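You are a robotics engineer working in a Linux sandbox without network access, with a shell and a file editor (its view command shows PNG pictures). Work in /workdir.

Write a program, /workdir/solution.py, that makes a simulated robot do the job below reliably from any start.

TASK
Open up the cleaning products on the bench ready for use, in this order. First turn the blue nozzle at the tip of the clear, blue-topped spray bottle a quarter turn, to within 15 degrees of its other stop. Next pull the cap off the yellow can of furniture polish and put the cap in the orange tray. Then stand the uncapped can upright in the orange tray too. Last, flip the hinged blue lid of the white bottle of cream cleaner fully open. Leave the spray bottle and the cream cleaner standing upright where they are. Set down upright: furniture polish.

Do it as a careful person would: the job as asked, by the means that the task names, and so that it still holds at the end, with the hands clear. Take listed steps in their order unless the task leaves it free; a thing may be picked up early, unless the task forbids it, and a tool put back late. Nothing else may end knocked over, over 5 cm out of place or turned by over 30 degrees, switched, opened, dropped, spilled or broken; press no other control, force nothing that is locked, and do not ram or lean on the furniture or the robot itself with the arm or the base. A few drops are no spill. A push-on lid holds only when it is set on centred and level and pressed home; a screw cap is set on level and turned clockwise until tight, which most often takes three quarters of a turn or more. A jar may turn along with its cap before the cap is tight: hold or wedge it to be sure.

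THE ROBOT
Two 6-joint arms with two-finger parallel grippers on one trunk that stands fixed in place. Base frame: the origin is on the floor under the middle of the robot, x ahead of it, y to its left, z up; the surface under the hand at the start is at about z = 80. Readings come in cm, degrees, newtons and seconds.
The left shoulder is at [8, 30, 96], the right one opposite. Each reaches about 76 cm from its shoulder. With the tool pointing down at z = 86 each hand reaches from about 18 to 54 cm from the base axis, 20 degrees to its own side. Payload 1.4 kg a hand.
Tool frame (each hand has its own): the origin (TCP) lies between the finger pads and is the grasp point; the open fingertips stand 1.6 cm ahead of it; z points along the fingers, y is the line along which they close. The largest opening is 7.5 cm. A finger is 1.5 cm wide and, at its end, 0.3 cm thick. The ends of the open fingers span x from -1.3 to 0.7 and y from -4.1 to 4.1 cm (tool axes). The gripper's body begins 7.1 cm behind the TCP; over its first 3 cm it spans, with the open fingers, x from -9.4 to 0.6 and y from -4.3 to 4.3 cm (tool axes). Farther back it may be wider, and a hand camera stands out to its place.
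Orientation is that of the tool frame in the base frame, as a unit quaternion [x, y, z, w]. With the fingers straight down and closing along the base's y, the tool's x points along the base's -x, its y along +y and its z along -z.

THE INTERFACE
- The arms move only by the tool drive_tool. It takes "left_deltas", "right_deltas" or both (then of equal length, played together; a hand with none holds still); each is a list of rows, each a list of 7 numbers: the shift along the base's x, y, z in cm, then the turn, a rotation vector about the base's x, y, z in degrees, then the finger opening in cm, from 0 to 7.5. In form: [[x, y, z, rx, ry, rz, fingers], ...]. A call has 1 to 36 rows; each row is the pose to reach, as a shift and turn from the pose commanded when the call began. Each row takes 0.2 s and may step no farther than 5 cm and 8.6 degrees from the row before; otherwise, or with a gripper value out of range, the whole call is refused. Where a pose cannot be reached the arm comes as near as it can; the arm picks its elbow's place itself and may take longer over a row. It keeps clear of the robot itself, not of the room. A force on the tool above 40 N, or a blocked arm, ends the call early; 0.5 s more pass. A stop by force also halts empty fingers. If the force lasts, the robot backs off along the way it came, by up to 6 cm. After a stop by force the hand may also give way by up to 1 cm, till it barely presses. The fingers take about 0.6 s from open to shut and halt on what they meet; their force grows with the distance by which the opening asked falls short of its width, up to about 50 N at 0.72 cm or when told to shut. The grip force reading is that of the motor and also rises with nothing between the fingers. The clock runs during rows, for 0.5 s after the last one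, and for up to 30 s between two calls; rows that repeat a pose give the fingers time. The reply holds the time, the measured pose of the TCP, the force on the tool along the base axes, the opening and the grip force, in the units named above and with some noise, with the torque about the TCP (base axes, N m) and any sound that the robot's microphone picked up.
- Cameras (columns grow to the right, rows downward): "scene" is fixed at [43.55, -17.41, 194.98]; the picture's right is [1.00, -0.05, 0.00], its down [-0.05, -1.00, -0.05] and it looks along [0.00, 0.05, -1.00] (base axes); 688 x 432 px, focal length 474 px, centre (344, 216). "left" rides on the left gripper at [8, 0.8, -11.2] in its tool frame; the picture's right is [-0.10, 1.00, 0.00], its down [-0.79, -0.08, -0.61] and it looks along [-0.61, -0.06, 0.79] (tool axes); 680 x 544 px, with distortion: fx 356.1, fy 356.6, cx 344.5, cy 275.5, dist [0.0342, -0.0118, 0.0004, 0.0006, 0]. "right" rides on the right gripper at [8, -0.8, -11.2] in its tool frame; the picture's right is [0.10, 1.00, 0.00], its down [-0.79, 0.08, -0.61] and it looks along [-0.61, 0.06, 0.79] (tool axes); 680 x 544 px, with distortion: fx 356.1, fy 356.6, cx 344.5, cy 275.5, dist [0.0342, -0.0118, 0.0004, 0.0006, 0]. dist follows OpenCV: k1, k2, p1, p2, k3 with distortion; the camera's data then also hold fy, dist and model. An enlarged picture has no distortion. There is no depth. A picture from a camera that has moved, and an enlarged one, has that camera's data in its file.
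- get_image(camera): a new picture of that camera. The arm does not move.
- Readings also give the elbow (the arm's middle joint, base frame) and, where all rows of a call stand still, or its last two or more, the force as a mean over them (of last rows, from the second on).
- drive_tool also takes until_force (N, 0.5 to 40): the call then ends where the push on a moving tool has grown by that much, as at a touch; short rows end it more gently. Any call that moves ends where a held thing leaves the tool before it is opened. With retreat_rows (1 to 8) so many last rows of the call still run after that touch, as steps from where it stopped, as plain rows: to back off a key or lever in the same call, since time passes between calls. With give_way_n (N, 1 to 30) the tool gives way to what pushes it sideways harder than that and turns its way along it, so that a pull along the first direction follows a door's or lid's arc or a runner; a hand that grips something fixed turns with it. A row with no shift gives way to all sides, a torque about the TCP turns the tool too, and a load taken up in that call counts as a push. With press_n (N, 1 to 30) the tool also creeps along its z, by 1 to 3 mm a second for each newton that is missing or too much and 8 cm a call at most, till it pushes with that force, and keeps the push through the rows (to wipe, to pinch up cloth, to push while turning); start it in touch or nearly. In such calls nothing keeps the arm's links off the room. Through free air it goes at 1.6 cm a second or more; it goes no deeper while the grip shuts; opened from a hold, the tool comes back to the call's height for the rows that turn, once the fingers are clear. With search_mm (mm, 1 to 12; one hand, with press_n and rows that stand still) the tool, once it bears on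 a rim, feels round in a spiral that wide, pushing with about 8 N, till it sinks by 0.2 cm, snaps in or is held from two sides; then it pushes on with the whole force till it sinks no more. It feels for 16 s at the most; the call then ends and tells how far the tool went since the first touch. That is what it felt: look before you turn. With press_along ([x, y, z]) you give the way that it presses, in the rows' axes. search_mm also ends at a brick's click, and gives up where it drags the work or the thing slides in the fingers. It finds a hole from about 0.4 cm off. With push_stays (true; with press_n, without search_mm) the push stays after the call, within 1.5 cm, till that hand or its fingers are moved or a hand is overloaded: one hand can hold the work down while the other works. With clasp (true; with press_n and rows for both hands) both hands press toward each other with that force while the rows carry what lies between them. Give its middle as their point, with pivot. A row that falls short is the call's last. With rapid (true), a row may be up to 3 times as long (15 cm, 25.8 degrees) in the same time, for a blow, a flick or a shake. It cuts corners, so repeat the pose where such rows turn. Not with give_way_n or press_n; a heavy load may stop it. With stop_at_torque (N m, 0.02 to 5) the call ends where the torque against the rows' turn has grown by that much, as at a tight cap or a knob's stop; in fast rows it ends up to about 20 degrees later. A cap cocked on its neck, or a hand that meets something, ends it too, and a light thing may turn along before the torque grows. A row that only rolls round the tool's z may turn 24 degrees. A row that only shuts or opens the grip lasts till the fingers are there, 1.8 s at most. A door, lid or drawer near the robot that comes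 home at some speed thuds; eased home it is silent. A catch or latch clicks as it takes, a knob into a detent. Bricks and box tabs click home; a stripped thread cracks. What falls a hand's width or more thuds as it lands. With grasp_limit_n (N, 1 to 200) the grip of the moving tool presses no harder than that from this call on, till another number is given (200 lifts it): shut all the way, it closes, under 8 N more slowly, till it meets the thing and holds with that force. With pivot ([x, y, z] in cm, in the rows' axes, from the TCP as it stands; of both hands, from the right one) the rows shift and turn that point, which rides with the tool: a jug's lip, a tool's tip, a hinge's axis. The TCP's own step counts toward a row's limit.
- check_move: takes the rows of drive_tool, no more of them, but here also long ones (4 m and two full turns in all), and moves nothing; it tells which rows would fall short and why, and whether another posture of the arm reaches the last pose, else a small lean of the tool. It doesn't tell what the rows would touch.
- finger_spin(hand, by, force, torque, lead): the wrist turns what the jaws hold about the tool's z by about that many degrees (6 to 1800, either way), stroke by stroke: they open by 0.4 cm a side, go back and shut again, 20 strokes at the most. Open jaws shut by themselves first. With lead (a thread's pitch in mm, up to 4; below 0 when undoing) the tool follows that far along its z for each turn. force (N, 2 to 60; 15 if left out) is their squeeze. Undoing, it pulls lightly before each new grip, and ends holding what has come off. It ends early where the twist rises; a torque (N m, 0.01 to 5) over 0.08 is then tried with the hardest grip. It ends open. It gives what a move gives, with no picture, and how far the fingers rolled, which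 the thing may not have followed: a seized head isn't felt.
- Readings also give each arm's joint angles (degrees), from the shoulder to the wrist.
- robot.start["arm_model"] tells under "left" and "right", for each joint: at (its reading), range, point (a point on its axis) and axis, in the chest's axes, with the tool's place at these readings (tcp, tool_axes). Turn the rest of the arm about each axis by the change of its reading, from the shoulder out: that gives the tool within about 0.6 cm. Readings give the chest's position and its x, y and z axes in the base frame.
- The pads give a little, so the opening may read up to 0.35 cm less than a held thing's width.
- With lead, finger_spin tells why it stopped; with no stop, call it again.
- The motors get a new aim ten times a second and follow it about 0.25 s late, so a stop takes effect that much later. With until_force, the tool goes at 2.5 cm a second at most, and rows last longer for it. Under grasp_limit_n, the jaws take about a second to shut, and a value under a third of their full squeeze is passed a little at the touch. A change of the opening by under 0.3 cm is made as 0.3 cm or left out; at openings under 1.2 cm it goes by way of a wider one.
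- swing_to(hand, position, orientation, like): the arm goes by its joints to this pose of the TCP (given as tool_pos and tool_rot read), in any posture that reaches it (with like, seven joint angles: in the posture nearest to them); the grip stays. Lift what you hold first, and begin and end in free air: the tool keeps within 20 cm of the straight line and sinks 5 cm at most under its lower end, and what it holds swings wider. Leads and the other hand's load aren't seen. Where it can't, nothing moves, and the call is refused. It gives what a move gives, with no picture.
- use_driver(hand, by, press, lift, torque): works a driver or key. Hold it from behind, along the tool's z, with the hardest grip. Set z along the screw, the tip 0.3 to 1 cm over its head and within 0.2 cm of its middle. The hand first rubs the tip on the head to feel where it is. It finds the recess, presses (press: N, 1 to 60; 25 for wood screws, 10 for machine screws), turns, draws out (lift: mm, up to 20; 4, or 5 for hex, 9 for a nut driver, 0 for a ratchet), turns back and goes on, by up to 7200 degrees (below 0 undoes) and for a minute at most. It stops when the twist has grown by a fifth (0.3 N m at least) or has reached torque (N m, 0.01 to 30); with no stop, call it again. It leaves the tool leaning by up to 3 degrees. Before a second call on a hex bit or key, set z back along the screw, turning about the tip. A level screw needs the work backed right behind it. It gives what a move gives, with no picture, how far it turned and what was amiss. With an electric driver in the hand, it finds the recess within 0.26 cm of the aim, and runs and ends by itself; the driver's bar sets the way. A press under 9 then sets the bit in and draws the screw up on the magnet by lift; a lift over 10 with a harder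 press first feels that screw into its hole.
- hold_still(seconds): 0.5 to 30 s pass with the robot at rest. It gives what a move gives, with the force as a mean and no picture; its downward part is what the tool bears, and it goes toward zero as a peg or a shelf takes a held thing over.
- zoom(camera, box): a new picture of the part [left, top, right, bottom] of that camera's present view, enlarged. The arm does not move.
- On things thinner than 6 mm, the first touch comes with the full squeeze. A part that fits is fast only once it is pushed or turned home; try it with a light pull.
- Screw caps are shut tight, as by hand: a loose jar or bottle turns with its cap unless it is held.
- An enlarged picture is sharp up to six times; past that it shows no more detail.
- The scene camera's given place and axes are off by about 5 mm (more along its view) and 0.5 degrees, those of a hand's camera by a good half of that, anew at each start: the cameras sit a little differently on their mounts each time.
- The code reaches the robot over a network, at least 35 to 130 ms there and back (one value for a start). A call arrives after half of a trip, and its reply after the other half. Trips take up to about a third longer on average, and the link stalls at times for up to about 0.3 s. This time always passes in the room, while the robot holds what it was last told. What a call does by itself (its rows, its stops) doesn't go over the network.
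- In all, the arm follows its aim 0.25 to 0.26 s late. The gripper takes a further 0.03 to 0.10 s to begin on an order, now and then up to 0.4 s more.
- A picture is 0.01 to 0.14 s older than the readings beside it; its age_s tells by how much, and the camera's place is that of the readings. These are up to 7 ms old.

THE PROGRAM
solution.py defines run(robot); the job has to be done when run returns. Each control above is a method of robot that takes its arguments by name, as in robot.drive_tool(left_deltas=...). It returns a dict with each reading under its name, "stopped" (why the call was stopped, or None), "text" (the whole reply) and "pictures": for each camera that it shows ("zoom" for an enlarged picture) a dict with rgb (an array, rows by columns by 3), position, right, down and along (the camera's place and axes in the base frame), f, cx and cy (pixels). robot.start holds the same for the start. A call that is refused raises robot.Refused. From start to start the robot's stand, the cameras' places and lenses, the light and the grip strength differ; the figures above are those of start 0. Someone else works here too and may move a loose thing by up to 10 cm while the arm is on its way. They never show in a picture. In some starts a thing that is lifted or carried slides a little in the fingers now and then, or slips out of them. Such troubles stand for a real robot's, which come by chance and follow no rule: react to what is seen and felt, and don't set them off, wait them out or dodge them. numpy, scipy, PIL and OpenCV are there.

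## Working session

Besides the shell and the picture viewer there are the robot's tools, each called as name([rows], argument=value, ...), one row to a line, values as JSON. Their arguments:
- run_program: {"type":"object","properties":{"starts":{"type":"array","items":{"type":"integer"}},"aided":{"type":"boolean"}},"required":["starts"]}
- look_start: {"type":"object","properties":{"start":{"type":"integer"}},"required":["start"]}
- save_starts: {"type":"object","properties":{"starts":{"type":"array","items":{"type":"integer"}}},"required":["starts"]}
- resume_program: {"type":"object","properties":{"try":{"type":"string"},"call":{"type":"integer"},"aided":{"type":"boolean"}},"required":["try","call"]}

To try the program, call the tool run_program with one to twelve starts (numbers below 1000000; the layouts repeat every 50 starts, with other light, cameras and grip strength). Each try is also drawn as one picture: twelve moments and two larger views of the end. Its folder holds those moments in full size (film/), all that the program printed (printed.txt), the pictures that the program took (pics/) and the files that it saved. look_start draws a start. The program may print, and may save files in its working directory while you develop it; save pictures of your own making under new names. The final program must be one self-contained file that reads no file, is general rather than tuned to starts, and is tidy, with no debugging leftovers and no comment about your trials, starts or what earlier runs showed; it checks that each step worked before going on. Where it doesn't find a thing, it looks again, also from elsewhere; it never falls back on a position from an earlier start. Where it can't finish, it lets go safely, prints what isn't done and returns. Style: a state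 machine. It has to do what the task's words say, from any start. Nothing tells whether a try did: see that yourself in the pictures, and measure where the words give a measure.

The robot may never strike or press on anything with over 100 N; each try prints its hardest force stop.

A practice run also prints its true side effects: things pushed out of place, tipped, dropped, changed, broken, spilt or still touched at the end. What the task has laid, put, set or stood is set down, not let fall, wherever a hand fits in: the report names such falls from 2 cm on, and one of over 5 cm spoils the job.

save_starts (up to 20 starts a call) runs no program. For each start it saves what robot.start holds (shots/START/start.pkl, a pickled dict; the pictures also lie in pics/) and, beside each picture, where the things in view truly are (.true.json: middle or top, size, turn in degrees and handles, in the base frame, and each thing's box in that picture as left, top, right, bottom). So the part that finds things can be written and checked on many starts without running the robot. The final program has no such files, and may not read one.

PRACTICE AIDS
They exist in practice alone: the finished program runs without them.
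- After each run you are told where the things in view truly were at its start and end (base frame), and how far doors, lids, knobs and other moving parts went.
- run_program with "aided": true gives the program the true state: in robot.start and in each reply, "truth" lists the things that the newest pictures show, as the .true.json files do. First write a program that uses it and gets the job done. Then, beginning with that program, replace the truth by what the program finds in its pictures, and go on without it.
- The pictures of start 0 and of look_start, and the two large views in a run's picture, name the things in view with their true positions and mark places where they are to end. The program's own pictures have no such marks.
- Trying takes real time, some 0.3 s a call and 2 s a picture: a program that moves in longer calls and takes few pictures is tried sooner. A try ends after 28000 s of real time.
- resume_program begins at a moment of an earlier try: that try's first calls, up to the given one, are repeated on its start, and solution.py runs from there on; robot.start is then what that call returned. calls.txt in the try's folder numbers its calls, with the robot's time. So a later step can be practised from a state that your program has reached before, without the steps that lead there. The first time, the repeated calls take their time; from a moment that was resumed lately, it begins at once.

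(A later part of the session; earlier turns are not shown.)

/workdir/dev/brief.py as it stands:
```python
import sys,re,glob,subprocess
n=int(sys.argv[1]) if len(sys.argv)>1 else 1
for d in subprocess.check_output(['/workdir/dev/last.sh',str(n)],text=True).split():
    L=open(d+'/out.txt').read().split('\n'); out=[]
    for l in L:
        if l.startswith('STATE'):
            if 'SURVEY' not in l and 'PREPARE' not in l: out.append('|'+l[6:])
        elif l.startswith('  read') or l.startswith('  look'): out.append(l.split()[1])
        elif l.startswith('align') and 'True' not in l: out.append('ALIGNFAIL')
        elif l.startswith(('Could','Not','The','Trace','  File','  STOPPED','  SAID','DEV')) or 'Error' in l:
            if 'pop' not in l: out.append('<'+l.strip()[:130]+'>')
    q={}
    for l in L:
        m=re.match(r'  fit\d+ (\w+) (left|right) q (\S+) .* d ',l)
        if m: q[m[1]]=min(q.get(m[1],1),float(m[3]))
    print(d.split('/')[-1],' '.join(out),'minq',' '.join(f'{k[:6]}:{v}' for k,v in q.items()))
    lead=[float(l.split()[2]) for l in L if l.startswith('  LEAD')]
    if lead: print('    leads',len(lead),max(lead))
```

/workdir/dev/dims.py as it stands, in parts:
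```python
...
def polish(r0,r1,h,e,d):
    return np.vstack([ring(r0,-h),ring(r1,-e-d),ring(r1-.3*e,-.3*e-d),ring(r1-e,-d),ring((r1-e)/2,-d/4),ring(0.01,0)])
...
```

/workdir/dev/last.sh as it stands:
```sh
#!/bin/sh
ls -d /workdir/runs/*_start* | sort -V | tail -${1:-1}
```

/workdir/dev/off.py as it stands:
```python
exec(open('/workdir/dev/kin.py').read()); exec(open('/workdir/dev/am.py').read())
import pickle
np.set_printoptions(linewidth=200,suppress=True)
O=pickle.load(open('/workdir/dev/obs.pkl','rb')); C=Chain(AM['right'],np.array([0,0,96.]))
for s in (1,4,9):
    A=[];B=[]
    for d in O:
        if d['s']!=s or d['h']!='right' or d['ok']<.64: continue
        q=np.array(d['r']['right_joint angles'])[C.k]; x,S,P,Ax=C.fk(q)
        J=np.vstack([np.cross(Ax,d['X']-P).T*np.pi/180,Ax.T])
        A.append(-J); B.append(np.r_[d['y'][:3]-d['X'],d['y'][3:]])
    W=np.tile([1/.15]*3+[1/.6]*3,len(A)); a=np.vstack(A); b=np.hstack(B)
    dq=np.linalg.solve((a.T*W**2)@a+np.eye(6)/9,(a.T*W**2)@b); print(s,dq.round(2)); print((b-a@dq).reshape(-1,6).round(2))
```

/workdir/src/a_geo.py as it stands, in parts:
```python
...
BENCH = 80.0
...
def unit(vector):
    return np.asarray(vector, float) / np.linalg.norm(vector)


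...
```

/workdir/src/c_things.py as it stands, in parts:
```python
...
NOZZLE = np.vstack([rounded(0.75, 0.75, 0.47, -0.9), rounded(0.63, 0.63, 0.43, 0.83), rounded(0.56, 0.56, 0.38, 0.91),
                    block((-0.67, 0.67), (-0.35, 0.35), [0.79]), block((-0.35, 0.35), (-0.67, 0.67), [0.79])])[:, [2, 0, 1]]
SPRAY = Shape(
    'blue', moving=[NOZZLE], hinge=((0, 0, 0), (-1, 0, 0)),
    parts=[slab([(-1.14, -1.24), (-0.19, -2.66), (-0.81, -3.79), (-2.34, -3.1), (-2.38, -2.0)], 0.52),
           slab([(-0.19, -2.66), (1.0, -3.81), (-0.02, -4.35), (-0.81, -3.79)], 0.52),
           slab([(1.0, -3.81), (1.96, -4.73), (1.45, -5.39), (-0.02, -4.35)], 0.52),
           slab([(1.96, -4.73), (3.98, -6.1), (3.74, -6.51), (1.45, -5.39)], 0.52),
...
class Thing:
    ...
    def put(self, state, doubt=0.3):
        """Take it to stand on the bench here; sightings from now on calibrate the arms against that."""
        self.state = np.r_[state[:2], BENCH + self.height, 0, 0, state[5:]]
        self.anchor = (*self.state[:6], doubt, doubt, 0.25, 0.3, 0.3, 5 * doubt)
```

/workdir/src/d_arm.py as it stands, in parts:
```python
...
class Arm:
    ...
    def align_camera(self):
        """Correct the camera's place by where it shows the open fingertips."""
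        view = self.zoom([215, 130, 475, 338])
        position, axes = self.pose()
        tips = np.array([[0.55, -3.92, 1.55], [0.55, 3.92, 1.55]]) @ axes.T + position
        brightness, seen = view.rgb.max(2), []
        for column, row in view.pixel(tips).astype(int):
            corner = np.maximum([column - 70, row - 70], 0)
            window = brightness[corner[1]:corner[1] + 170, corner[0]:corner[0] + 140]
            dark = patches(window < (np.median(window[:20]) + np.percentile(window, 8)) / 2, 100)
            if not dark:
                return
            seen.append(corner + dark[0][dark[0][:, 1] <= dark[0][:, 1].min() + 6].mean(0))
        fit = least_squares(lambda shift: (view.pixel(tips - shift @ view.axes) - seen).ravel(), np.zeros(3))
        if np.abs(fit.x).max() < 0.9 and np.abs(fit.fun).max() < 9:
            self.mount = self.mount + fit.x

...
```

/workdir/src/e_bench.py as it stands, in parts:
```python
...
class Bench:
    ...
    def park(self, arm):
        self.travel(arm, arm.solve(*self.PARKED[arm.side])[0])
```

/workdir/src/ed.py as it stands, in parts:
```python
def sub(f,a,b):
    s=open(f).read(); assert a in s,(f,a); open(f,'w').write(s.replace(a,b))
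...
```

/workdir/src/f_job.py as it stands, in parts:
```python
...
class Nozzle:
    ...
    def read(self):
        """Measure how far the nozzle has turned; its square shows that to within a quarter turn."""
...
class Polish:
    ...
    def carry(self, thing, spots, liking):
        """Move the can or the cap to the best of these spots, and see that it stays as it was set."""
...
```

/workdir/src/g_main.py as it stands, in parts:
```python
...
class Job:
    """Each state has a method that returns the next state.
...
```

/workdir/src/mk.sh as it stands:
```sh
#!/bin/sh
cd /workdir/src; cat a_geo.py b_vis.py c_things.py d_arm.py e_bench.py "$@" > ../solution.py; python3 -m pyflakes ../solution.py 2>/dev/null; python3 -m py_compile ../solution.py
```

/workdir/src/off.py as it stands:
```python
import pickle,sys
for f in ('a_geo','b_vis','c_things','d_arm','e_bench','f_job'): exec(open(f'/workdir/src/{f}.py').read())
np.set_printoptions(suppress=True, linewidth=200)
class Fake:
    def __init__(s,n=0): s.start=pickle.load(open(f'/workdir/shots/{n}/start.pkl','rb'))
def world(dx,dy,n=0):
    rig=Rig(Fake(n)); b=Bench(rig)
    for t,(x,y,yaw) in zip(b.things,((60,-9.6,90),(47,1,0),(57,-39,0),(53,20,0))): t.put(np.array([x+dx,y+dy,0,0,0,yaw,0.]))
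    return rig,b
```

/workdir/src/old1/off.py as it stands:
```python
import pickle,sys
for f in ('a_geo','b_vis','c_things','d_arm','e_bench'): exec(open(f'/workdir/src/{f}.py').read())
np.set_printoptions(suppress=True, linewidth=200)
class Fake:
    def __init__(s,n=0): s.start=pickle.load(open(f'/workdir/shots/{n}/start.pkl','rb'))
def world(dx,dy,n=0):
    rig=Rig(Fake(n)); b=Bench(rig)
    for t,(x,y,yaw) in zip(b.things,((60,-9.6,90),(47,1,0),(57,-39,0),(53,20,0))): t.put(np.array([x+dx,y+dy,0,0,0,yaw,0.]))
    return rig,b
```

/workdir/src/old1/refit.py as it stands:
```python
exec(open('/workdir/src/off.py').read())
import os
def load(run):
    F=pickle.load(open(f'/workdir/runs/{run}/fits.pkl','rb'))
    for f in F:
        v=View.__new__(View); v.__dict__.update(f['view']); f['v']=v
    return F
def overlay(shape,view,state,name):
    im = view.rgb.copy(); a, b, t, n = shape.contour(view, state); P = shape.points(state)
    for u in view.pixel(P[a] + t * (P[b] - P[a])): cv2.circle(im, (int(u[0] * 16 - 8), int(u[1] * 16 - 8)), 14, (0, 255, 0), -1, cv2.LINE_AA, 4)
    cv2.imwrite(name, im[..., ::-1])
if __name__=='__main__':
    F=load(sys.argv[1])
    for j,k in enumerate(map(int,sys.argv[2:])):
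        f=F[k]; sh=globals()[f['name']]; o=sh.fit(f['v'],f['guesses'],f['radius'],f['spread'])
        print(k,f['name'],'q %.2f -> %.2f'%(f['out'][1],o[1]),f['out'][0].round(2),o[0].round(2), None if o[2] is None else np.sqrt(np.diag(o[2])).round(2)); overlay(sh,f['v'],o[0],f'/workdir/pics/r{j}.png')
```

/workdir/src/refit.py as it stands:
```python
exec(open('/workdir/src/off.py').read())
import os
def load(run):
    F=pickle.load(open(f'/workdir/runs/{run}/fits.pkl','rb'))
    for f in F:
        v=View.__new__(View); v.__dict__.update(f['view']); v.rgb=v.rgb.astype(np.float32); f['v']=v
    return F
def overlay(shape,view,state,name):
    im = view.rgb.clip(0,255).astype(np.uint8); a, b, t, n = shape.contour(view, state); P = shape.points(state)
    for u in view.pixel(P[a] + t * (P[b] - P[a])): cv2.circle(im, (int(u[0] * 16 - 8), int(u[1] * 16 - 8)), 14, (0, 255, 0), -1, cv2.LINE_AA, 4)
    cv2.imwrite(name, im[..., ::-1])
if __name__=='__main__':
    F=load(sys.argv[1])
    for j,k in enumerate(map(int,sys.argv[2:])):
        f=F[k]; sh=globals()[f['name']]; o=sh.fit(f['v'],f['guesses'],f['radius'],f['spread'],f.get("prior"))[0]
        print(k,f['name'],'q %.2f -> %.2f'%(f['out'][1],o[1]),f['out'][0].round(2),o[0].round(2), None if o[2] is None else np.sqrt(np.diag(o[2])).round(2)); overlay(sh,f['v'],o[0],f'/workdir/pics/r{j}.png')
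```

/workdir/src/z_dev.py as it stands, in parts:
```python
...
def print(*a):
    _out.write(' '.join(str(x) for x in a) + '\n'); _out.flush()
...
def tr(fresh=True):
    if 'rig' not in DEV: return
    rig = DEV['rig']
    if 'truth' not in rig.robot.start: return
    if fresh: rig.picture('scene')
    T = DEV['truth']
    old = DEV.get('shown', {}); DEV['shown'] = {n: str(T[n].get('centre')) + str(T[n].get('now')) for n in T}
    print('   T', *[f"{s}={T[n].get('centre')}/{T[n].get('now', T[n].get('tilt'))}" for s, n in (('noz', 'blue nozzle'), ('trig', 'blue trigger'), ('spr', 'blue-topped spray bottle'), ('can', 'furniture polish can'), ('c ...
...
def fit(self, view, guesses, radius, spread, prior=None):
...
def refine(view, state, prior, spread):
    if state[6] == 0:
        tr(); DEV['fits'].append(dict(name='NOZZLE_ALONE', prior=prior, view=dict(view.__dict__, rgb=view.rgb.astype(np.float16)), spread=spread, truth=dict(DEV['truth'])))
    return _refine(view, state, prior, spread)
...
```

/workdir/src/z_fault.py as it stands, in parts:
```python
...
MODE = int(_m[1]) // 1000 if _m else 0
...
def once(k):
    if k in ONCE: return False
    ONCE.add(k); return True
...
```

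```bash
cd /workdir/src; cat > t27.py <<'EOF'
import os; os.environ['OPENBLAS_NUM_THREADS']='1'
exec(open('/workdir/src/refit.py').read().split("if __name__")[0])
rng=np.random.default_rng(0)
for run in ('044_start1419','041_start677','041_start636','044_start1313'):
    for k,f in enumerate(load(run)):
        if f['name']=='SPRAY' and f['view']['camera']=='right' and f['out'][1]<0.86:
            row=[]
            for plain in (0,0.15,0.3):
                SPRAY.plain=plain
                o=SPRAY.fit(f['v'],f['guesses'],f['radius'],f['spread'],f['prior'])[0]
                g=o[0]+np.r_[unit(rng.normal(size=3)*[1,1,1])*3,0,0,0,0]; w=SPRAY.refine(f['v'],g,g,f['spread'])
                row.append('q%.2f d%.2f wrong%.2f/%.1f'%(o[1],np.linalg.norm((o[0]-f['out'][0])[:3]),w[1],np.linalg.norm((w[0]-o[0])[:3])))
            print(run,k,*row,sep=' | ')
EOF
python3 t27.py
```

```text
044_start1419 | 22 | q0.65 d0.00 wrong0.14/2.7 | q0.69 d0.03 wrong0.29/3.5 | q0.75 d0.04 wrong0.74/0.0
044_start1419 | 23 | q0.80 d0.00 wrong0.16/2.9 | q0.85 d0.01 wrong0.11/3.0 | q0.87 d0.01 wrong0.26/2.9
041_start677 | 12 | q0.72 d0.00 wrong0.10/3.2 | q0.82 d0.06 wrong0.23/2.9 | q0.85 d0.08 wrong0.32/3.2
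041_start636 | 17 | q0.79 d0.00 wrong0.79/0.0 | q0.82 d0.03 wrong0.29/2.8 | q0.87 d0.03 wrong0.36/2.2
044_start1313 | 7 | q0.81 d0.00 wrong0.24/4.6 | q0.82 d0.01 wrong0.27/2.6 | q0.82 d0.02 wrong0.25/3.8
```

```bash
cd /workdir/src; cat > e16.py <<'EOF'
from ed import *
sub('d_arm.py', "np.abs(fit.x).max() < 0.9 and np.abs(fit.fun).max() < 9", "np.abs(fit.x).max() < 1.5 and np.abs(fit.fun).max() < 7")
sub('c_things.py', "    'blue', moving=[NOZZLE], hinge=((0, 0, 0), (-1, 0, 0)),\n", "    'blue', moving=[NOZZLE], hinge=((0, 0, 0), (-1, 0, 0)), enough=0.5,\n")
s=open('z_fault.py').read()
s+='''
_uncap2 = Job.uncap
def uncap2(self):
    if 10 <= MODE < 20 and once('m'):
        b, can = self.bench, self.bench.can
        old = can.state.copy()
        shift = {10: (10, 0), 11: (7, -7), 12: (0, -10), 13: (-5, -8), 14: (9, 3), 15: (-4, 2)}[MODE]
        spots = np.array([[*(old[:2] + shift), BENCH, np.inf]])
        self.polish.carry(can, spots, np.zeros(1)); b.park(self.rig.right); b.park(self.rig.left)
        for a in self.rig.arms: a.sightings = {}
        can.put(old); tr(); print('DEV moved the can')
    return _uncap2(self)
Job.uncap = uncap2
'''
open('z_fault.py','w').write(s)
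EOF
python3 e16.py; ./mk.sh f_job.py g_main.py z_dev.py z_fault.py
```

```text
(no output)
```

run_program(starts=[10003,11005,12001,13009,6009,6020], aided=true)

```text
start 10003: the program ran to its end; ended at 236 s after 235 calls; force stops 0; side effects: none; picture: runs/045_start10003/film.png
truly, at the start (base frame, cm): blue nozzle middle [65.0, -4.6, 106.4], turned to 0.0 degrees (shut 0.0, open 90.0); furniture polish can middle [52.0, 6.0, 89.7], turned -90.0 degrees; tray top [58.0, 25.0, 80.4], turned 0.0 degrees; cream cleaner flip lid middle [62.0, -34.0, 101.0], turned to -0.0 degrees (shut 0.0, open 150.0); plastic tray middle [58.0, 25.0, 82.6], turned 0.0 degrees; cream cleaner middle [62.0, -34.0, 90.3], turned -90.0 degrees; checked cloth middle [63.4, 26.0, 80.7], its own corners [[69.6, 32.7, 80.9], [69.2, 33.0, 81.0], [69.4, 31.2, 81.3], [68.9, 31.1, 81.3]], 26% lying open; lid middle [52.0, 6.0, 99.0], turned -90.0 degrees; blue-topped spray bottle middle [65.0, -10.0, 90.7], turned -90.0 degrees; spray head middle [65.0, -9.8, 94.1], turned -90.0 degrees; top drawer middle [69.0, 42.0, 68.6], slid to 0.0 (shut 0.0, open 47.5); blue trigger middle [65.0, -4.5, 102.8], turned to -0.0 degrees (shut 0.0, open 30.0)
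truly, at the end (base frame, cm): blue nozzle middle [65.0, -4.6, 106.4], turned to 0.0 degrees (shut 0.0, open 90.0); furniture polish can middle [52.2, 21.4, 90.1], turned -73.0 degrees; tray top [58.0, 25.0, 80.4], turned 0.0 degrees; cream cleaner flip lid middle [62.0, -34.0, 101.0], turned to -0.0 degrees (shut 0.0, open 150.0); cream cleaner middle [62.0, -34.0, 90.3], turned -90.0 degrees; lid middle [53.5, 29.0, 83.0], turned -103.0 degrees
truly, parts that move: blue nozzle turns from 0 (shut) to 90 (open) degrees: 0 at the start, 0 to 0 on the way, 0 at the end; cream cleaner flip lid turns from 0 (shut) to 150 (open) degrees: -0 at the start, -0 to -0 on the way, -0 at the end; top drawer slides from 0 (shut) to 475 (open) mm: 0 at the start, 0 to 0 on the way, 0 at the end; blue trigger turns from 0 (shut) to 30 (open) degrees: -0 at the start, -0 to -0 on the way, -0 at the end; second drawer slides from 0 (shut) to 475 (open) mm: 0 at the start, 0 to 0 on the way, 0 at the end; third drawer slides from 0 (shut) to 475 (open) mm: 0 at the start, 0 to 0 on the way, 0 at the end

start 11005: the program ran to its end; ended at 203 s after 231 calls; force stops 0; side effects: none; picture: runs/045_start11005/film.png
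truly, at the start (base frame, cm): blue nozzle middle [60.0, -9.6, 106.4], turned to 0.0 degrees (shut 0.0, open 90.0); furniture polish can middle [47.0, 1.0, 89.7], turned -90.0 degrees; tray top [53.0, 20.0, 80.4], turned 0.0 degrees; cream cleaner flip lid middle [57.0, -39.0, 101.0], turned to -0.0 degrees (shut 0.0, open 150.0); plastic tray middle [53.0, 20.0, 82.6], turned 0.0 degrees; cream cleaner middle [57.0, -39.0, 90.3], turned -90.0 degrees; checked cloth middle [58.4, 21.0, 80.7], its own corners [[64.6, 27.7, 80.9], [64.2, 28.0, 81.0], [64.4, 26.2, 81.3], [63.9, 26.1, 81.3]], 26% lying open; blue-topped spray bottle middle [60.0, -15.0, 90.7], turned -90.0 degrees; spray head middle [60.0, -14.8, 94.1], turned -90.0 degrees; lid middle [47.0, 1.0, 99.0], turned -90.0 degrees; blue trigger middle [60.0, -9.5, 102.8], turned to -0.0 degrees (shut 0.0, open 30.0); top drawer middle [64.0, 37.0, 68.6], slid to 0.0 (shut 0.0, open 47.5); second drawer middle [64.0, 37.0, 56.4], slid to 0.0 (shut 0.0, open 47.5); sponge middle [84.0, -31.0, 81.6]
truly, at the end (base frame, cm): blue nozzle middle [60.0, -9.6, 106.4], turned to 0.0 degrees (shut 0.0, open 90.0); furniture polish can middle [45.9, 15.4, 90.1], turned -93.0 degrees; cream cleaner flip lid middle [57.0, -39.0, 101.0], turned to -0.0 degrees (shut 0.0, open 150.0); cream cleaner middle [57.0, -39.0, 90.3], turned -90.0 degrees; lid middle [47.9, 21.4, 83.0], turned -68.0 degrees; spray head middle [60.0, -14.8, 94.1], turned -90.0 degrees; blue trigger middle [60.0, -9.5, 102.8], turned to -0.0 degrees (shut 0.0, open 30.0); blue-topped spray bottle middle [60.0, -15.0, 90.7], turned -90.0 degrees; plastic tray middle [52.7, 20.0, 82.6], turned 0.0 degrees
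truly, parts that move: blue nozzle turns from 0 (shut) to 90 (open) degrees: 0 at the start, 0 to 0 on the way, 0 at the end; cream cleaner flip lid turns from 0 (shut) to 150 (open) degrees: -0 at the start, -0 to -0 on the way, -0 at the end; blue trigger turns from 0 (shut) to 30 (open) degrees: -0 at the start, -0 to -0 on the way, -0 at the end; top drawer slides from 0 (shut) to 475 (open) mm: 0 at the start, 0 to 0 on the way, 0 at the end; second drawer slides from 0 (shut) to 475 (open) mm: 0 at the start, 0 to 0 on the way, 0 at the end; third drawer slides from 0 (shut) to 475 (open) mm: 0 at the start, 0 to 0 on the way, 0 at the end

start 12001: the program ran to its end; ended at 265 s after 270 calls; force stops 0; side effects: none; picture: runs/045_start12001/film.png
truly, at the start (base frame, cm): blue nozzle middle [65.0, -9.6, 106.4], turned to 0.0 degrees (shut 0.0, open 90.0); furniture polish can middle [52.0, 1.0, 89.7], turned -90.0 degrees; tray top [58.0, 20.0, 80.4], turned 0.0 degrees; cream cleaner flip lid middle [62.0, -39.0, 101.0], turned to -0.0 degrees (shut 0.0, open 150.0); plastic tray middle [58.0, 20.0, 82.6], turned 0.0 degrees; cream cleaner middle [62.0, -39.0, 90.3], turned -90.0 degrees; checked cloth middle [63.4, 21.0, 80.7], its own corners [[69.6, 27.7, 80.9], [69.2, 28.0, 81.0], [69.4, 26.2, 81.3], [68.9, 26.1, 81.3]], 26% lying open; blue-topped spray bottle middle [65.0, -15.0, 90.7], turned -90.0 degrees; lid middle [52.0, 1.0, 99.0], turned -90.0 degrees; spray head middle [65.0, -14.8, 94.1], turned -90.0 degrees; blue trigger middle [65.0, -9.5, 102.8], turned to -0.0 degrees (shut 0.0, open 30.0); top drawer middle [69.0, 37.0, 68.6], slid to 0.0 (shut 0.0, open 47.5); second drawer middle [69.0, 37.0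, 56.4], slid to 0.0 (shut 0.0, open 47.5)
truly, at the end (base frame, cm): blue nozzle middle [65.0, -9.6, 106.4], turned to 0.0 degrees (shut 0.0, open 90.0); furniture polish can middle [51.3, 15.7, 90.1], turned -84.0 degrees; tray top [58.0, 20.0, 80.4], turned 0.0 degrees; cream cleaner flip lid middle [62.0, -39.0, 101.0], turned to -0.0 degrees (shut 0.0, open 150.0); cream cleaner middle [62.0, -39.0, 90.3], turned -90.0 degrees; lid middle [52.5, 22.6, 83.0], turned -89.0 degrees; spray head middle [65.0, -14.8, 94.1], turned -90.0 degrees
truly, parts that move: blue nozzle turns from 0 (shut) to 90 (open) degrees: 0 at the start, 0 to 0 on the way, 0 at the end; cream cleaner flip lid turns from 0 (shut) to 150 (open) degrees: -0 at the start, -0 to -0 on the way, -0 at the end; blue trigger turns from 0 (shut) to 30 (open) degrees: -0 at the start, -0 to -0 on the way, -0 at the end; top drawer slides from 0 (shut) to 475 (open) mm: 0 at the start, 0 to 0 on the way, 0 at the end; second drawer slides from 0 (shut) to 475 (open) mm: 0 at the start, 0 to 0 on the way, 0 at the end

start 13009: the program ran to its end; ended at 224 s after 227 calls; force stops 0; side effects: none; picture: runs/045_start13009/film.png
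truly, at the start (base frame, cm): blue nozzle middle [55.0, 0.4, 106.4], turned to 0.0 degrees (shut 0.0, open 90.0); furniture polish can middle [42.0, 11.0, 89.7], turned -90.0 degrees; tray top [48.0, 30.0, 80.4], turned 0.0 degrees; cream cleaner flip lid middle [52.0, -29.0, 101.0], turned to -0.0 degrees (shut 0.0, open 150.0); plastic tray middle [48.0, 30.0, 82.6], turned 0.0 degrees; checked cloth middle [53.4, 31.0, 80.7], its own corners [[59.6, 37.7, 80.9], [59.2, 38.0, 81.0], [59.4, 36.2, 81.3], [58.9, 36.1, 81.3]], 26% lying open; cream cleaner middle [52.0, -29.0, 90.3], turned -90.0 degrees; lid middle [42.0, 11.0, 99.0], turned -90.0 degrees; blue-topped spray bottle middle [55.0, -5.0, 90.7], turned -90.0 degrees; spray head middle [55.0, -4.8, 94.1], turned -90.0 degrees; measuring jug middle [82.5, 25.0, 87.2], turned 110.0 degrees
truly, at the end (base frame, cm): blue nozzle middle [55.0, 0.4, 106.4], turned to 0.0 degrees (shut 0.0, open 90.0); furniture polish can middle [43.6, 10.7, 89.7], turned -92.0 degrees; tray top [48.0, 30.0, 80.4], turned 0.0 degrees; cream cleaner flip lid middle [52.0, -29.0, 101.0], turned to -0.0 degrees (shut 0.0, open 150.0); cream cleaner middle [52.0, -29.0, 90.3], turned -90.0 degrees; plastic tray middle [48.0, 30.0, 82.6], turned 0.0 degrees; lid middle [43.6, 10.7, 99.0], turned -92.0 degrees; checked cloth middle [53.4, 31.0, 80.7], its own corners [[59.6, 37.7, 80.9], [59.2, 38.0, 81.0], [59.4, 36.2, 81.3], [58.9, 36.1, 81.3]], 26% lying open; spray head middle [55.0, -4.8, 94.1], turned -90.0 degrees
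truly, parts that move: blue nozzle turns from 0 (shut) to 90 (open) degrees: 0 at the start, 0 to 0 on the way, 0 at the end; cream cleaner flip lid turns from 0 (shut) to 150 (open) degrees: -0 at the start, -0 to -0 on the way, -0 at the end; blue trigger turns from 0 (shut) to 30 (open) degrees: -0 at the start, -0 to -0 on the way, -0 at the end

start 6009: the program ran to its end; ended at 471 s after 501 calls; force stops 0; side effects: none; picture: runs/045_start6009/film.png
truly, at the start (base frame, cm): blue nozzle middle [55.0, 0.4, 106.4], turned to 0.0 degrees (shut 0.0, open 90.0); furniture polish can middle [42.0, 11.0, 89.7], turned -90.0 degrees; tray top [48.0, 30.0, 80.4], turned 0.0 degrees; cream cleaner flip lid middle [52.0, -29.0, 101.0], turned to -0.0 degrees (shut 0.0, open 150.0); plastic tray middle [48.0, 30.0, 82.6], turned 0.0 degrees; checked cloth middle [53.4, 31.0, 80.7], its own corners [[59.6, 37.7, 80.9], [59.2, 38.0, 81.0], [59.4, 36.2, 81.3], [58.9, 36.1, 81.3]], 26% lying open; cream cleaner middle [52.0, -29.0, 90.3], turned -90.0 degrees; lid middle [42.0, 11.0, 99.0], turned -90.0 degrees; blue-topped spray bottle middle [55.0, -5.0, 90.7], turned -90.0 degrees; blue trigger middle [55.0, 0.5, 102.8], turned to -0.0 degrees (shut 0.0, open 30.0); spray head middle [55.0, -4.8, 94.1], turned -90.0 degrees; measuring jug middle [82.5, 25.0, 87.2], turned 110.0 degrees
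truly, at the end (base frame, cm): blue nozzle middle [55.0, 0.4, 106.4], turned to 0.0 degrees (shut 0.0, open 90.0); furniture polish can middle [42.3, 26.1, 90.1], turned -63.0 degrees; tray top [48.0, 30.0, 80.4], turned 0.0 degrees; cream cleaner flip lid middle [52.0, -29.0, 101.0], turned to -0.0 degrees (shut 0.0, open 150.0); cream cleaner middle [52.0, -29.0, 90.3], turned -90.0 degrees; lid middle [40.7, 33.7, 83.0], turned 169.0 degrees; plastic tray middle [48.0, 30.0, 82.6], turned 0.0 degrees; checked cloth middle [53.4, 31.0, 80.7], its own corners [[59.6, 37.7, 80.9], [59.2, 38.0, 81.0], [59.4, 36.2, 81.3], [58.9, 36.1, 81.3]], 26% lying open; spray head middle [55.0, -4.8, 94.1], turned -90.0 degrees
truly, parts that move: blue nozzle turns from 0 (shut) to 90 (open) degrees: 0 at the start, 0 to 0 on the way, 0 at the end; cream cleaner flip lid turns from 0 (shut) to 150 (open) degrees: -0 at the start, -0 to -0 on the way, -0 at the end; blue trigger turns from 0 (shut) to 30 (open) degrees: -0 at the start, -0 to -0 on the way, -0 at the end; left double base unit door turns from 0 (shut) to 108 (open) degrees: 0 at the start, 0 to 0 on the way, 0 at the end

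start 6020: the program ran to its end; ended at 241 s after 229 calls; force stops 0; side effects: none; picture: runs/045_start6020/film.png
truly, at the start (base frame, cm): blue nozzle middle [60.0, -9.6, 106.4], turned to 0.0 degrees (shut 0.0, open 90.0); furniture polish can middle [47.0, 1.0, 89.7], turned -90.0 degrees; tray top [53.0, 20.0, 80.4], turned 0.0 degrees; cream cleaner flip lid middle [57.0, -39.0, 101.0], turned to -0.0 degrees (shut 0.0, open 150.0); plastic tray middle [53.0, 20.0, 82.6], turned 0.0 degrees; cream cleaner middle [57.0, -39.0, 90.3], turned -90.0 degrees; checked cloth middle [58.4, 21.0, 80.7], its own corners [[64.6, 27.7, 80.9], [64.2, 28.0, 81.0], [64.4, 26.2, 81.3], [63.9, 26.1, 81.3]], 26% lying open; blue-topped spray bottle middle [60.0, -15.0, 90.7], turned -90.0 degrees; spray head middle [60.0, -14.8, 94.1], turned -90.0 degrees; lid middle [47.0, 1.0, 99.0], turned -90.0 degrees; blue trigger middle [60.0, -9.5, 102.8], turned to -0.0 degrees (shut 0.0, open 30.0); second drawer middle [64.0, 37.0, 56.4], slid to 0.0 (shut 0.0, open 47.5); sponge middle [84.0, -31.0, 81.6]
truly, at the end (base frame, cm): blue nozzle middle [60.0, -9.6, 106.4], turned to 0.0 degrees (shut 0.0, open 90.0); furniture polish can middle [46.5, -0.6, 89.7], turned -88.0 degrees; tray top [53.0, 20.0, 80.4], turned 0.0 degrees; cream cleaner flip lid middle [57.0, -39.0, 101.0], turned to -0.0 degrees (shut 0.0, open 150.0); cream cleaner middle [57.0, -39.0, 90.3], turned -90.0 degrees; spray head middle [60.0, -14.8, 94.1], turned -90.0 degrees; blue trigger middle [60.0, -9.5, 102.8], turned to -0.0 degrees (shut 0.0, open 30.0); blue-topped spray bottle middle [60.0, -15.0, 90.7], turned -90.0 degrees; plastic tray middle [53.0,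 20.0, 82.6], turned 0.0 degrees
truly, parts that move: blue nozzle turns from 0 (shut) to 90 (open) degrees: 0 at the start, 0 to 0 on the way, 0 at the end; cream cleaner flip lid turns from 0 (shut) to 150 (open) degrees: -0 at the start, -0 to -0 on the way, -0 at the end; blue trigger turns from 0 (shut) to 30 (open) degrees: -0 at the start, -0 to -0 on the way, -0 at the end; second drawer slides from 0 (shut) to 475 (open) mm: 0 at the start, 0 to 0 on the way, 0 at the end
```

```bash
cd /workdir; python3 dev/brief.py 6
```

```text
045_start6009 <DEV mode 6 /workdir/runs/045_start6009> |UNCAP |STOW_CAP <DEV dropped> <Could not put the cap in the tray: DEV left the tool.> |RECOVER |UNLOAD |STOW_CAP <Could not put the cap in the tray: no hand can take the cap there.> |MAKE_ROOM <Could not move the can out of the way: the can has slid down in the fingers.> |UNLOAD |STOW_CAP <Could not put the cap in the tray: no hand can take the cap there.> |MAKE_ROOM <Could not move the can out of the way: the can has slid down in the fingers.> |UNLOAD |STOW_CAP <Could not put the cap in the tray: no hand can take the cap there.> |MAKE_ROOM |STOW_CAP |STOW_CAN <STOPPED stopped in row 4 (right hand): the arm was blocked; the commanded pose is now the measured one> <Could not stand the can upright in the tray: a move was stopped: stopped in row 4 (right hand): the arm was blocked; the commanded> |RECOVER |STOW_CAN minq CAPPED:0.69 CAP:0.66 OPEN_C:0.5
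    leads 2 3.42
045_start6020 <DEV mode 6 /workdir/runs/045_start6020> |UNCAP |STOW_CAP <DEV dropped> <Could not put the cap in the tray: DEV left the tool.> |RECOVER <Could not look the bench over: the cap moved.> |RECOVER |STOW_CAP <Could not put the cap in the tray: no hand can take the cap there.> |MAKE_ROOM |STOW_CAP <Could not put the cap in the tray: no hand can take the cap there.> |MAKE_ROOM |STOW_CAP <Could not put the cap in the tray: no hand can take the cap there.> |MAKE_ROOM |STOW_CAP <Could not put the cap in the tray: no hand can take the cap there.> |GIVE_UP |RECOVER |UNLOAD |RECOVER |UNLOAD <Not done: put the cap in the tray.> <Not done: stand the can upright in the tray.> minq CAPPED:0.7 CAP:0.9 OPEN_C:0.61
045_start10003 <DEV mode 10 /workdir/runs/045_start10003> <DEV moved the can> |UNCAP <Could not pull the cap off the can: the can moved.> |RECOVER |UNCAP <Could not pull the cap off the can: there is no room for both hands at the can.> |MAKE_ROOM |UNCAP |STOW_CAP |STOW_CAN minq CAPPED:0.71 CAP:0.85 OPEN_C:0.58
    leads 1 2.93
045_start11005 <DEV mode 11 /workdir/runs/045_start11005> <STOPPED stopped in row 4 (left hand): the arm was blocked; the commanded pose is now the measured one> <Could not pull the cap off the can: a move was stopped: stopped in row 4 (left hand): the arm was blocked; the commanded pose is n> |RECOVER |UNCAP <Could not pull the cap off the can: there is no room for both hands at the can.> |MAKE_ROOM <Could not move the can out of the way: the left hand does not get to its place.> |RECOVER |UNCAP <Could not pull the cap off the can: the can is not where it was.> |RECOVER <Could not let go and draw back: the left arm does not reach that far.> |RECOVER <Could not look the bench over: the can moved.> |RECOVER |UNCAP |STOW_CAP |STOW_CAN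 minq CAPPED:0.58 CAP:0.79 OPEN_C:0.56
    leads 10 7.12
045_start12001 <DEV mode 12 /workdir/runs/045_start12001> <DEV moved the can> |UNCAP <Could not pull the cap off the can: the can moved.> |RECOVER |UNCAP <Could not pull the cap off the can: there is no room for both hands at the can.> |MAKE_ROOM |UNCAP |STOW_CAP |STOW_CAN <STOPPED stopped in row 7 (right hand): the held thing left the tool; the commanded pose is now the measured one> <Could not stand the can upright in the tray: a move was stopped: stopped in row 7 (right hand): the held thing left the tool; the > |RECOVER |STOW_CAN minq CAPPED:0.71 CAP:0.93 OPEN_C:0.62
045_start13009 <DEV mode 13 /workdir/runs/045_start13009> <Could not pull the cap off the can: the can has slid down in the fingers.> |UNLOAD <STOPPED stopped in row 4 (left hand): the arm was blocked; the commanded pose is now the measured one> <Could not empty the hands: a move was stopped: stopped in row 4 (left hand): the arm was blocked; the commanded pose is now the me> |RECOVER |UNCAP <Could not pull the cap off the can: the can is not where it was.> |RECOVER <Could not let go and draw back: the left arm does not reach that far.> |RECOVER <Could not look the bench over: the can moved.> |RECOVER |UNCAP <Could not pull the cap off the can: the can is not where it was.> |RECOVER |UNCAP <Could not pull the cap off the can: the can is not where it was.> |RECOVER |UNCAP <Could not pull the cap off the can: the can is not where it was.> |RECOVER |UNCAP <Could not pull the cap off the can: the can is not where it was.> |RECOVER |GIVE_UP |RECOVER |UNLOAD |RECOVER |UNLOAD <Not done: pull the cap off the can.> <Not done: put the cap in the tray.> <Not done: stand the can upright in the tray.> minq CAPPED:0.48
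    leads 4 9.49
```

```bash
cd /workdir; sed -n '/STATE UNCAP/,$p' runs/045_start13009/out.txt | grep -v '^     cal\|^   T$' | grep -v 'TRAY scene\|SPRAY scene\|FLIP_TOP scene' | cut -c1-190 | head -70
```

```text
STATE UNCAP
  plan_pull [55, -45]
  fit19 CAPPED_CAN left q 0.96 [45.49 11.6  98.79 -0.47 -1.04  0.1   0.  ] d [ 1.7  -0.27 -5.62  0.27 -0.79  0.1   0.  ]
Could not pull the cap off the can: the can is not where it was.
STATE RECOVER
   T can=[43.6, 10.7, 89.7]/0 cap=[43.6, 10.7, 99.0]/0
Could not let go and draw back: the left arm does not reach that far.
STATE RECOVER
STATE SURVEY
  fit21 CAPPED_CAN scene q 0.60 [45.62 11.61 98.83 -0.01 -0.27  0.    0.  ]
  fit22 CAPPED_CAN scene q 0.68 [45.61 11.64 98.75 -0.04 -0.51 -0.    0.  ]
Could not look the bench over: the can moved.
STATE RECOVER
STATE SURVEY
  fit26 CAPPED_CAN scene q 0.68 [45.61 11.63 98.77 -0.03 -0.52  0.    0.  ]
STATE UNCAP
  plan_pull [55, -55]
  fit31 CAPPED_CAN left q 0.84 [45.28 11.43 98.87 -1.1  -1.22  0.1   0.  ] d [-0.34 -0.2  -0.13 -1.1  -1.22  0.1   0.  ]
  fit34 CAPPED_CAN right q 0.70 [ 42.04  10.96 103.     4.06   0.26   0.2    0.  ] d [-3.43 -0.61  4.14  4.06  0.26  0.2   0.  ]
Could not pull the cap off the can: the can is not where it was.
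STATE RECOVER
STATE SURVEY
  fit40 CAPPED_CAN scene q 0.72 [45.55 12.24 97.48 -0.79 -1.02 -0.    0.  ]
STATE UNCAP
  plan_pull [55, -55]
  fit45 CAPPED_CAN left q 0.84 [45.49 11.54 98.91 -1.02 -1.13  0.02  0.  ] d [-0.06 -0.7  -0.09 -1.02 -1.13  0.02  0.  ]
  fit48 CAPPED_CAN right q 0.73 [ 42.1   10.92 102.98   4.2    0.31   0.38   0.  ] d [-3.4  -0.89  4.05  4.2   0.31  0.38  0.  ]
Could not pull the cap off the can: the can is not where it was.
STATE RECOVER
STATE SURVEY
  fit54 CAPPED_CAN scene q 0.74 [45.55 12.19 97.58 -0.66 -0.88 -0.    0.  ]
STATE UNCAP
  plan_pull [55, -55]
  fit59 CAPPED_CAN left q 0.85 [45.47 11.81 98.91 -0.97 -0.92  0.05  0.  ] d [-0.08 -0.39 -0.09 -0.97 -0.92  0.05  0.  ]
  fit62 CAPPED_CAN right q 0.72 [ 42.05  10.94 102.96   4.31   0.26   0.02   0.  ] d [-3.44 -0.97  4.05  4.31  0.26  0.02  0.  ]
Could not pull the cap off the can: the can is not where it was.
STATE RECOVER
STATE SURVEY
  fit68 CAPPED_CAN scene q 0.74 [45.56 12.17 97.63 -0.64 -0.86 -0.    0.  ]
STATE UNCAP
  plan_pull [55, -55]
  fit73 CAPPED_CAN left q 0.84 [45.52 11.91 98.94 -1.06 -0.92 -0.09  0.  ] d [-0.04 -0.26 -0.06 -1.06 -0.92 -0.09  0.  ]
  fit76 CAPPED_CAN right q 0.72 [ 42.06  10.95 103.01   4.26   0.29   0.34   0.  ] d [-3.46 -1.02  4.07  4.26  0.29  0.34  0.  ]
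Could not pull the cap off the can: the can is not where it was.
STATE RECOVER
STATE SURVEY
  fit82 CAPPED_CAN scene q 0.73 [45.55 12.2  97.58 -0.69 -0.87 -0.    0.  ]
STATE GIVE_UP
STATE RECOVER
STATE UNLOAD
STATE RECOVER
STATE UNLOAD
Not done: pull the cap off the can.
Not done: put the cap in the tray.
Not done: stand the can upright in the tray.
```

View /workdir/runs/045_start13009/film.png

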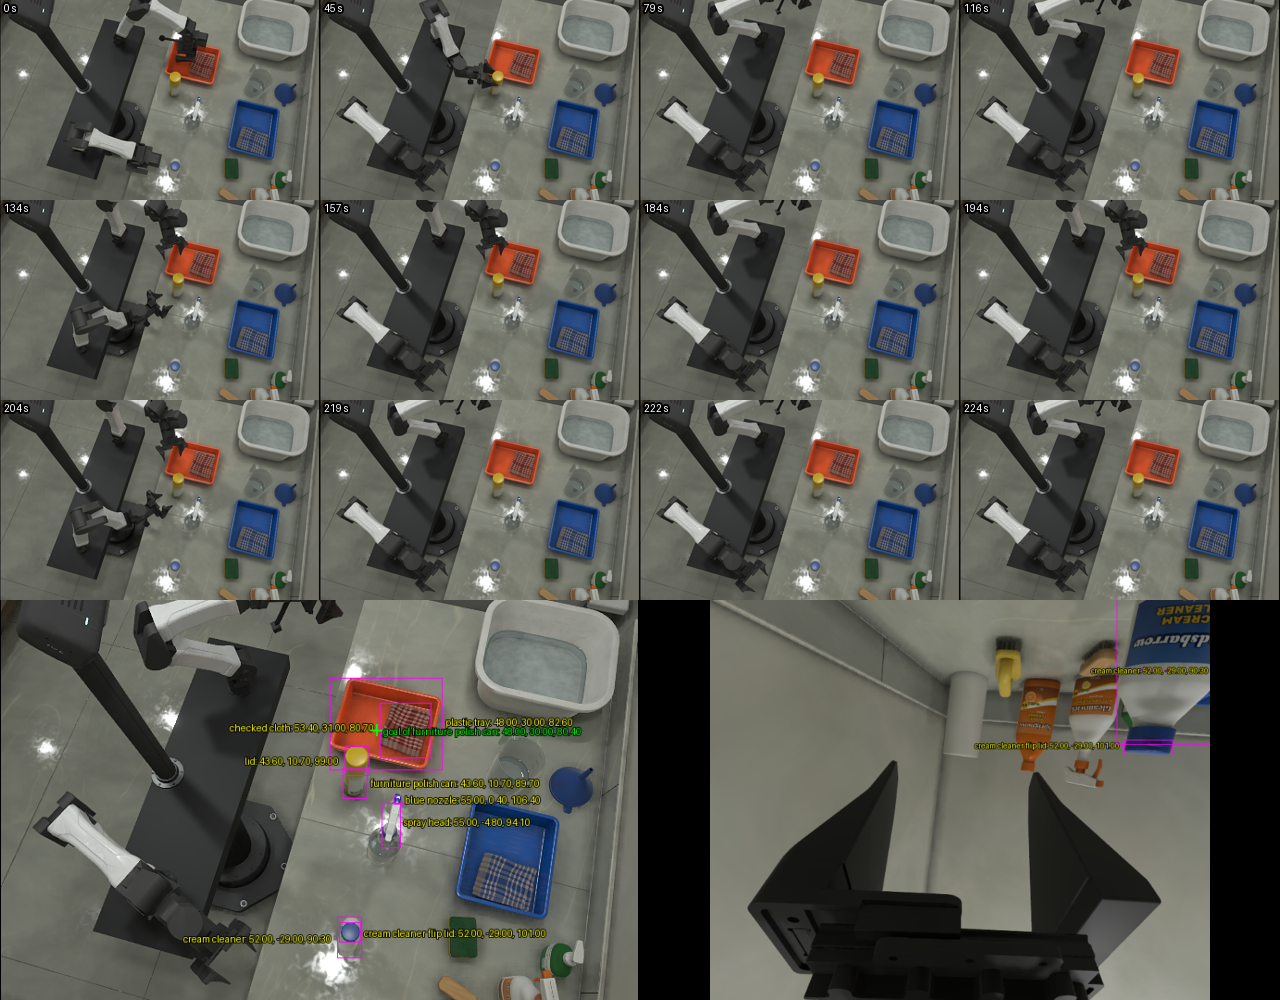

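```bash
cd /workdir; cat > dev/first.py <<'EOF'
import glob,re,numpy as np
rows=[]
for p in sorted(glob.glob('/workdir/runs/0[34]*/out.txt')):
    seen={}
    for l in open(p):
        m=re.match(r'  fit\d+ (\w+) (left|right) q (\S+) .* d \[(.*)\]',l)
        if m and (m[1],m[2]) not in seen:
            d=np.array(m[4].split(),float); first=not any(k[1]==m[2] for k in seen); seen[m[1],m[2]]=1
            rows.append((first,m[1],m[2],np.linalg.norm(d[:3]),np.linalg.norm(d[3:5]),float(m[3]),p.split('/')[-2]))
for key in sorted({r[:3] for r in rows}):
    R=[r for r in rows if r[:3]==key]; D=np.array([r[3] for r in R]); A=np.array([r[4] for r in R])
    print(key,len(R),'mean %.1f'%D.mean(),np.sort(D)[-4:].round(1),'lean',np.sort(A)[-3:].round(1),'minq',min(r[5] for r in R))
EOF
python3 dev/first.py; sed -n '1,/STATE UNCAP/p' runs/045_start13009/out.txt | grep -v '^   T$' | grep -v 'TRAY scene\|SPRAY scene\|FLIP_TOP scene' | cut -c1-190 | head -50
```

```text
(False, 'CAP', 'left') 59 mean 0.2 [0.8 1.  1.  2. ] lean [4.9 5.  5.7] minq 0.61
(False, 'CAPPED_CAN', 'left') 45 mean 0.6 [1.4 1.4 1.5 1.7] lean [1.9 2.3 2.5] minq 0.83
(False, 'CAPPED_CAN', 'right') 45 mean 1.0 [1.2 1.2 1.4 1.5] lean [0.7 0.8 1. ] minq 0.72
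(False, 'FLIP_TOP', 'right') 38 mean 0.4 [0.8 0.9 1.  1. ] lean [0.6 0.6 0.6] minq 0.87
(False, 'OPEN_CAN', 'left') 6 mean 1.0 [1.  1.  1.1 1.9] lean [1.2 1.4 1.6] minq 0.75
(False, 'OPEN_CAN', 'right') 59 mean 0.2 [0.2 0.2 0.3 0.3] lean [0.9 0.9 1.3] minq 0.58
(True, 'CAPPED_CAN', 'left') 24 mean 1.6 [2.4 2.4 2.5 2.6] lean [4.5 5.2 7.3] minq 0.77
(True, 'CAPPED_CAN', 'right') 24 mean 2.2 [3.4 3.4 3.4 5.4] lean [4.4 4.6 5.8] minq 0.53
(True, 'SPRAY', 'left') 45 mean 1.4 [2.  2.1 2.2 3.4] lean [5.2 6.  7.8] minq 0.92
(True, 'SPRAY', 'right') 45 mean 1.9 [3.2 3.3 3.4 3.4] lean [7.5 7.5 7.5] minq 0.72
DEV mode 13 /workdir/runs/045_start13009
STATE PREPARE
align True [-0.21  0.07  0.33]
align True [-0.13  0.    0.32]
STATE SURVEY
   T noz=[55.0, 0.4, 106.4]/0.0 spr=[55.0, -5.0, 90.7]/0 can=[42.0, 11.0, 89.7]/0 cap=[42.0, 11.0, 99.0]/0 flip=[52.0, -29.0, 101.0]/-0.0 cream=[52.0, -29.0, 90.3]/0 tray=[48.0, 30.0, 82.6]/
  fit2 CAPPED_CAN scene q 0.68 [44.03 11.9  98.8  -0.03 -0.51 -0.    0.  ]
  fit3 CAPPED_CAN scene q 0.46 [ 77.69 -22.82  98.82  -0.02   0.     0.     0.  ]
  plan_landing (array([39.02592762,  3.90117336, 80.        ]), np.float64(-5.0000058722062235))
  fit8 CAPPED_CAN left q 0.91 [43.76 11.18 98.64  7.26  0.58 -0.01  0.  ] d [-0.26 -0.72 -0.36  7.26  0.58 -0.01  0.  ]
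     cal [-1.  -0.5  0.3 -2.2 -1.1  4.5] [-0.1  0.5] -> [44.02 11.85 99.11  0.53 -0.71  0.24  0.  ]
  settle 1 [ 0.01 -0.11  0.11]
  fit9 CAPPED_CAN left q 0.89 [43.88 11.75 99.11  0.24  0.15  0.01  0.  ] d [-0.14 -0.11  0.    0.24  0.15  0.01  0.  ]
     cal [-1.3  0.1 -0.3 -2.3 -1.2  4.5] [-0.3  0.6] -> [44.   11.83 99.08  0.12  0.1   0.16  0.  ]
  settle 1 [ 0.05  0.17 -0.18]
  fit10 CAPPED_CAN left q 0.90 [43.81 11.77 99.05  0.    0.36  0.03  0.  ] d [-0.19 -0.06 -0.03  0.    0.36  0.03  0.  ]
     cal [-1.6  0.5 -0.9 -2.3 -1.4  4.2] [-0.4  0.8] -> [43.94 11.83 99.09  0.03  0.27  0.05  0.  ]
  settle 3 [-0.03 -0.07  0.01]
  sinkage -0.3
  fit11 CAPPED_CAN left q 0.72 [43.87 11.78 99.16  0.07  0.49  0.01  0.  ] d [-0.06 -0.05  0.07  0.05  0.23  0.01  0.  ]
  check_hold [43.9 11.8 99.2  0.1  0.5 -0.   0. ]
   T can=[42.0, 10.9, 89.8]/0 cap=[42.0, 10.9, 99.0]/0
  settle 2 [ 0.01 -0.   -0.01]
  sinkage 2.2
  fit12 CAPPED_CAN left q 0.48 [ 44.57  11.98 105.43   0.29  -0.03  -0.1    0.  ] d [ 0.78  0.12  1.01  1.03  0.22 -0.1   0.  ]
  check_hold [ 43.8  11.9 104.4  -0.7  -0.2   0.    0. ]
   T can=[42.7, 11.1, 91.3]/3 cap=[43.1, 11.0, 100.5]/3
Could not pull the cap off the can: the can has slid down in the fingers.
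STATE UNLOAD
  sinkage -0.0
  fit13 CAPPED_CAN left q 0.48 [ 44.6   11.98 105.44   0.31   0.09  -0.1    0.  ] d [ 0.81  0.11  1.02  1.05  0.34 -0.1   0.  ]
  check_hold [ 43.8  11.9 104.4  -0.7  -0.2   0.    0. ]
  plan_landing (array([43.7884659 , 11.86325414, 80.        ]), np.float64(11.563235520944817))
  LEAD left 3.18
  LEAD left 5.36
  LEAD left 7.46
  LEAD left 9.49
  STOPPED stopped in row 4 (left hand): the arm was blocked; the commanded pose is now the measured one
Could not empty the hands: a move was stopped: stopped in row 4 (left hand): the arm was blocked; the commanded pose is now the measured one.
STATE RECOVER
   T can=[43.5, 10.7, 89.8]/0 cap=[43.4, 10.7, 99.0]/0
STATE SURVEY
STATE UNCAP
```

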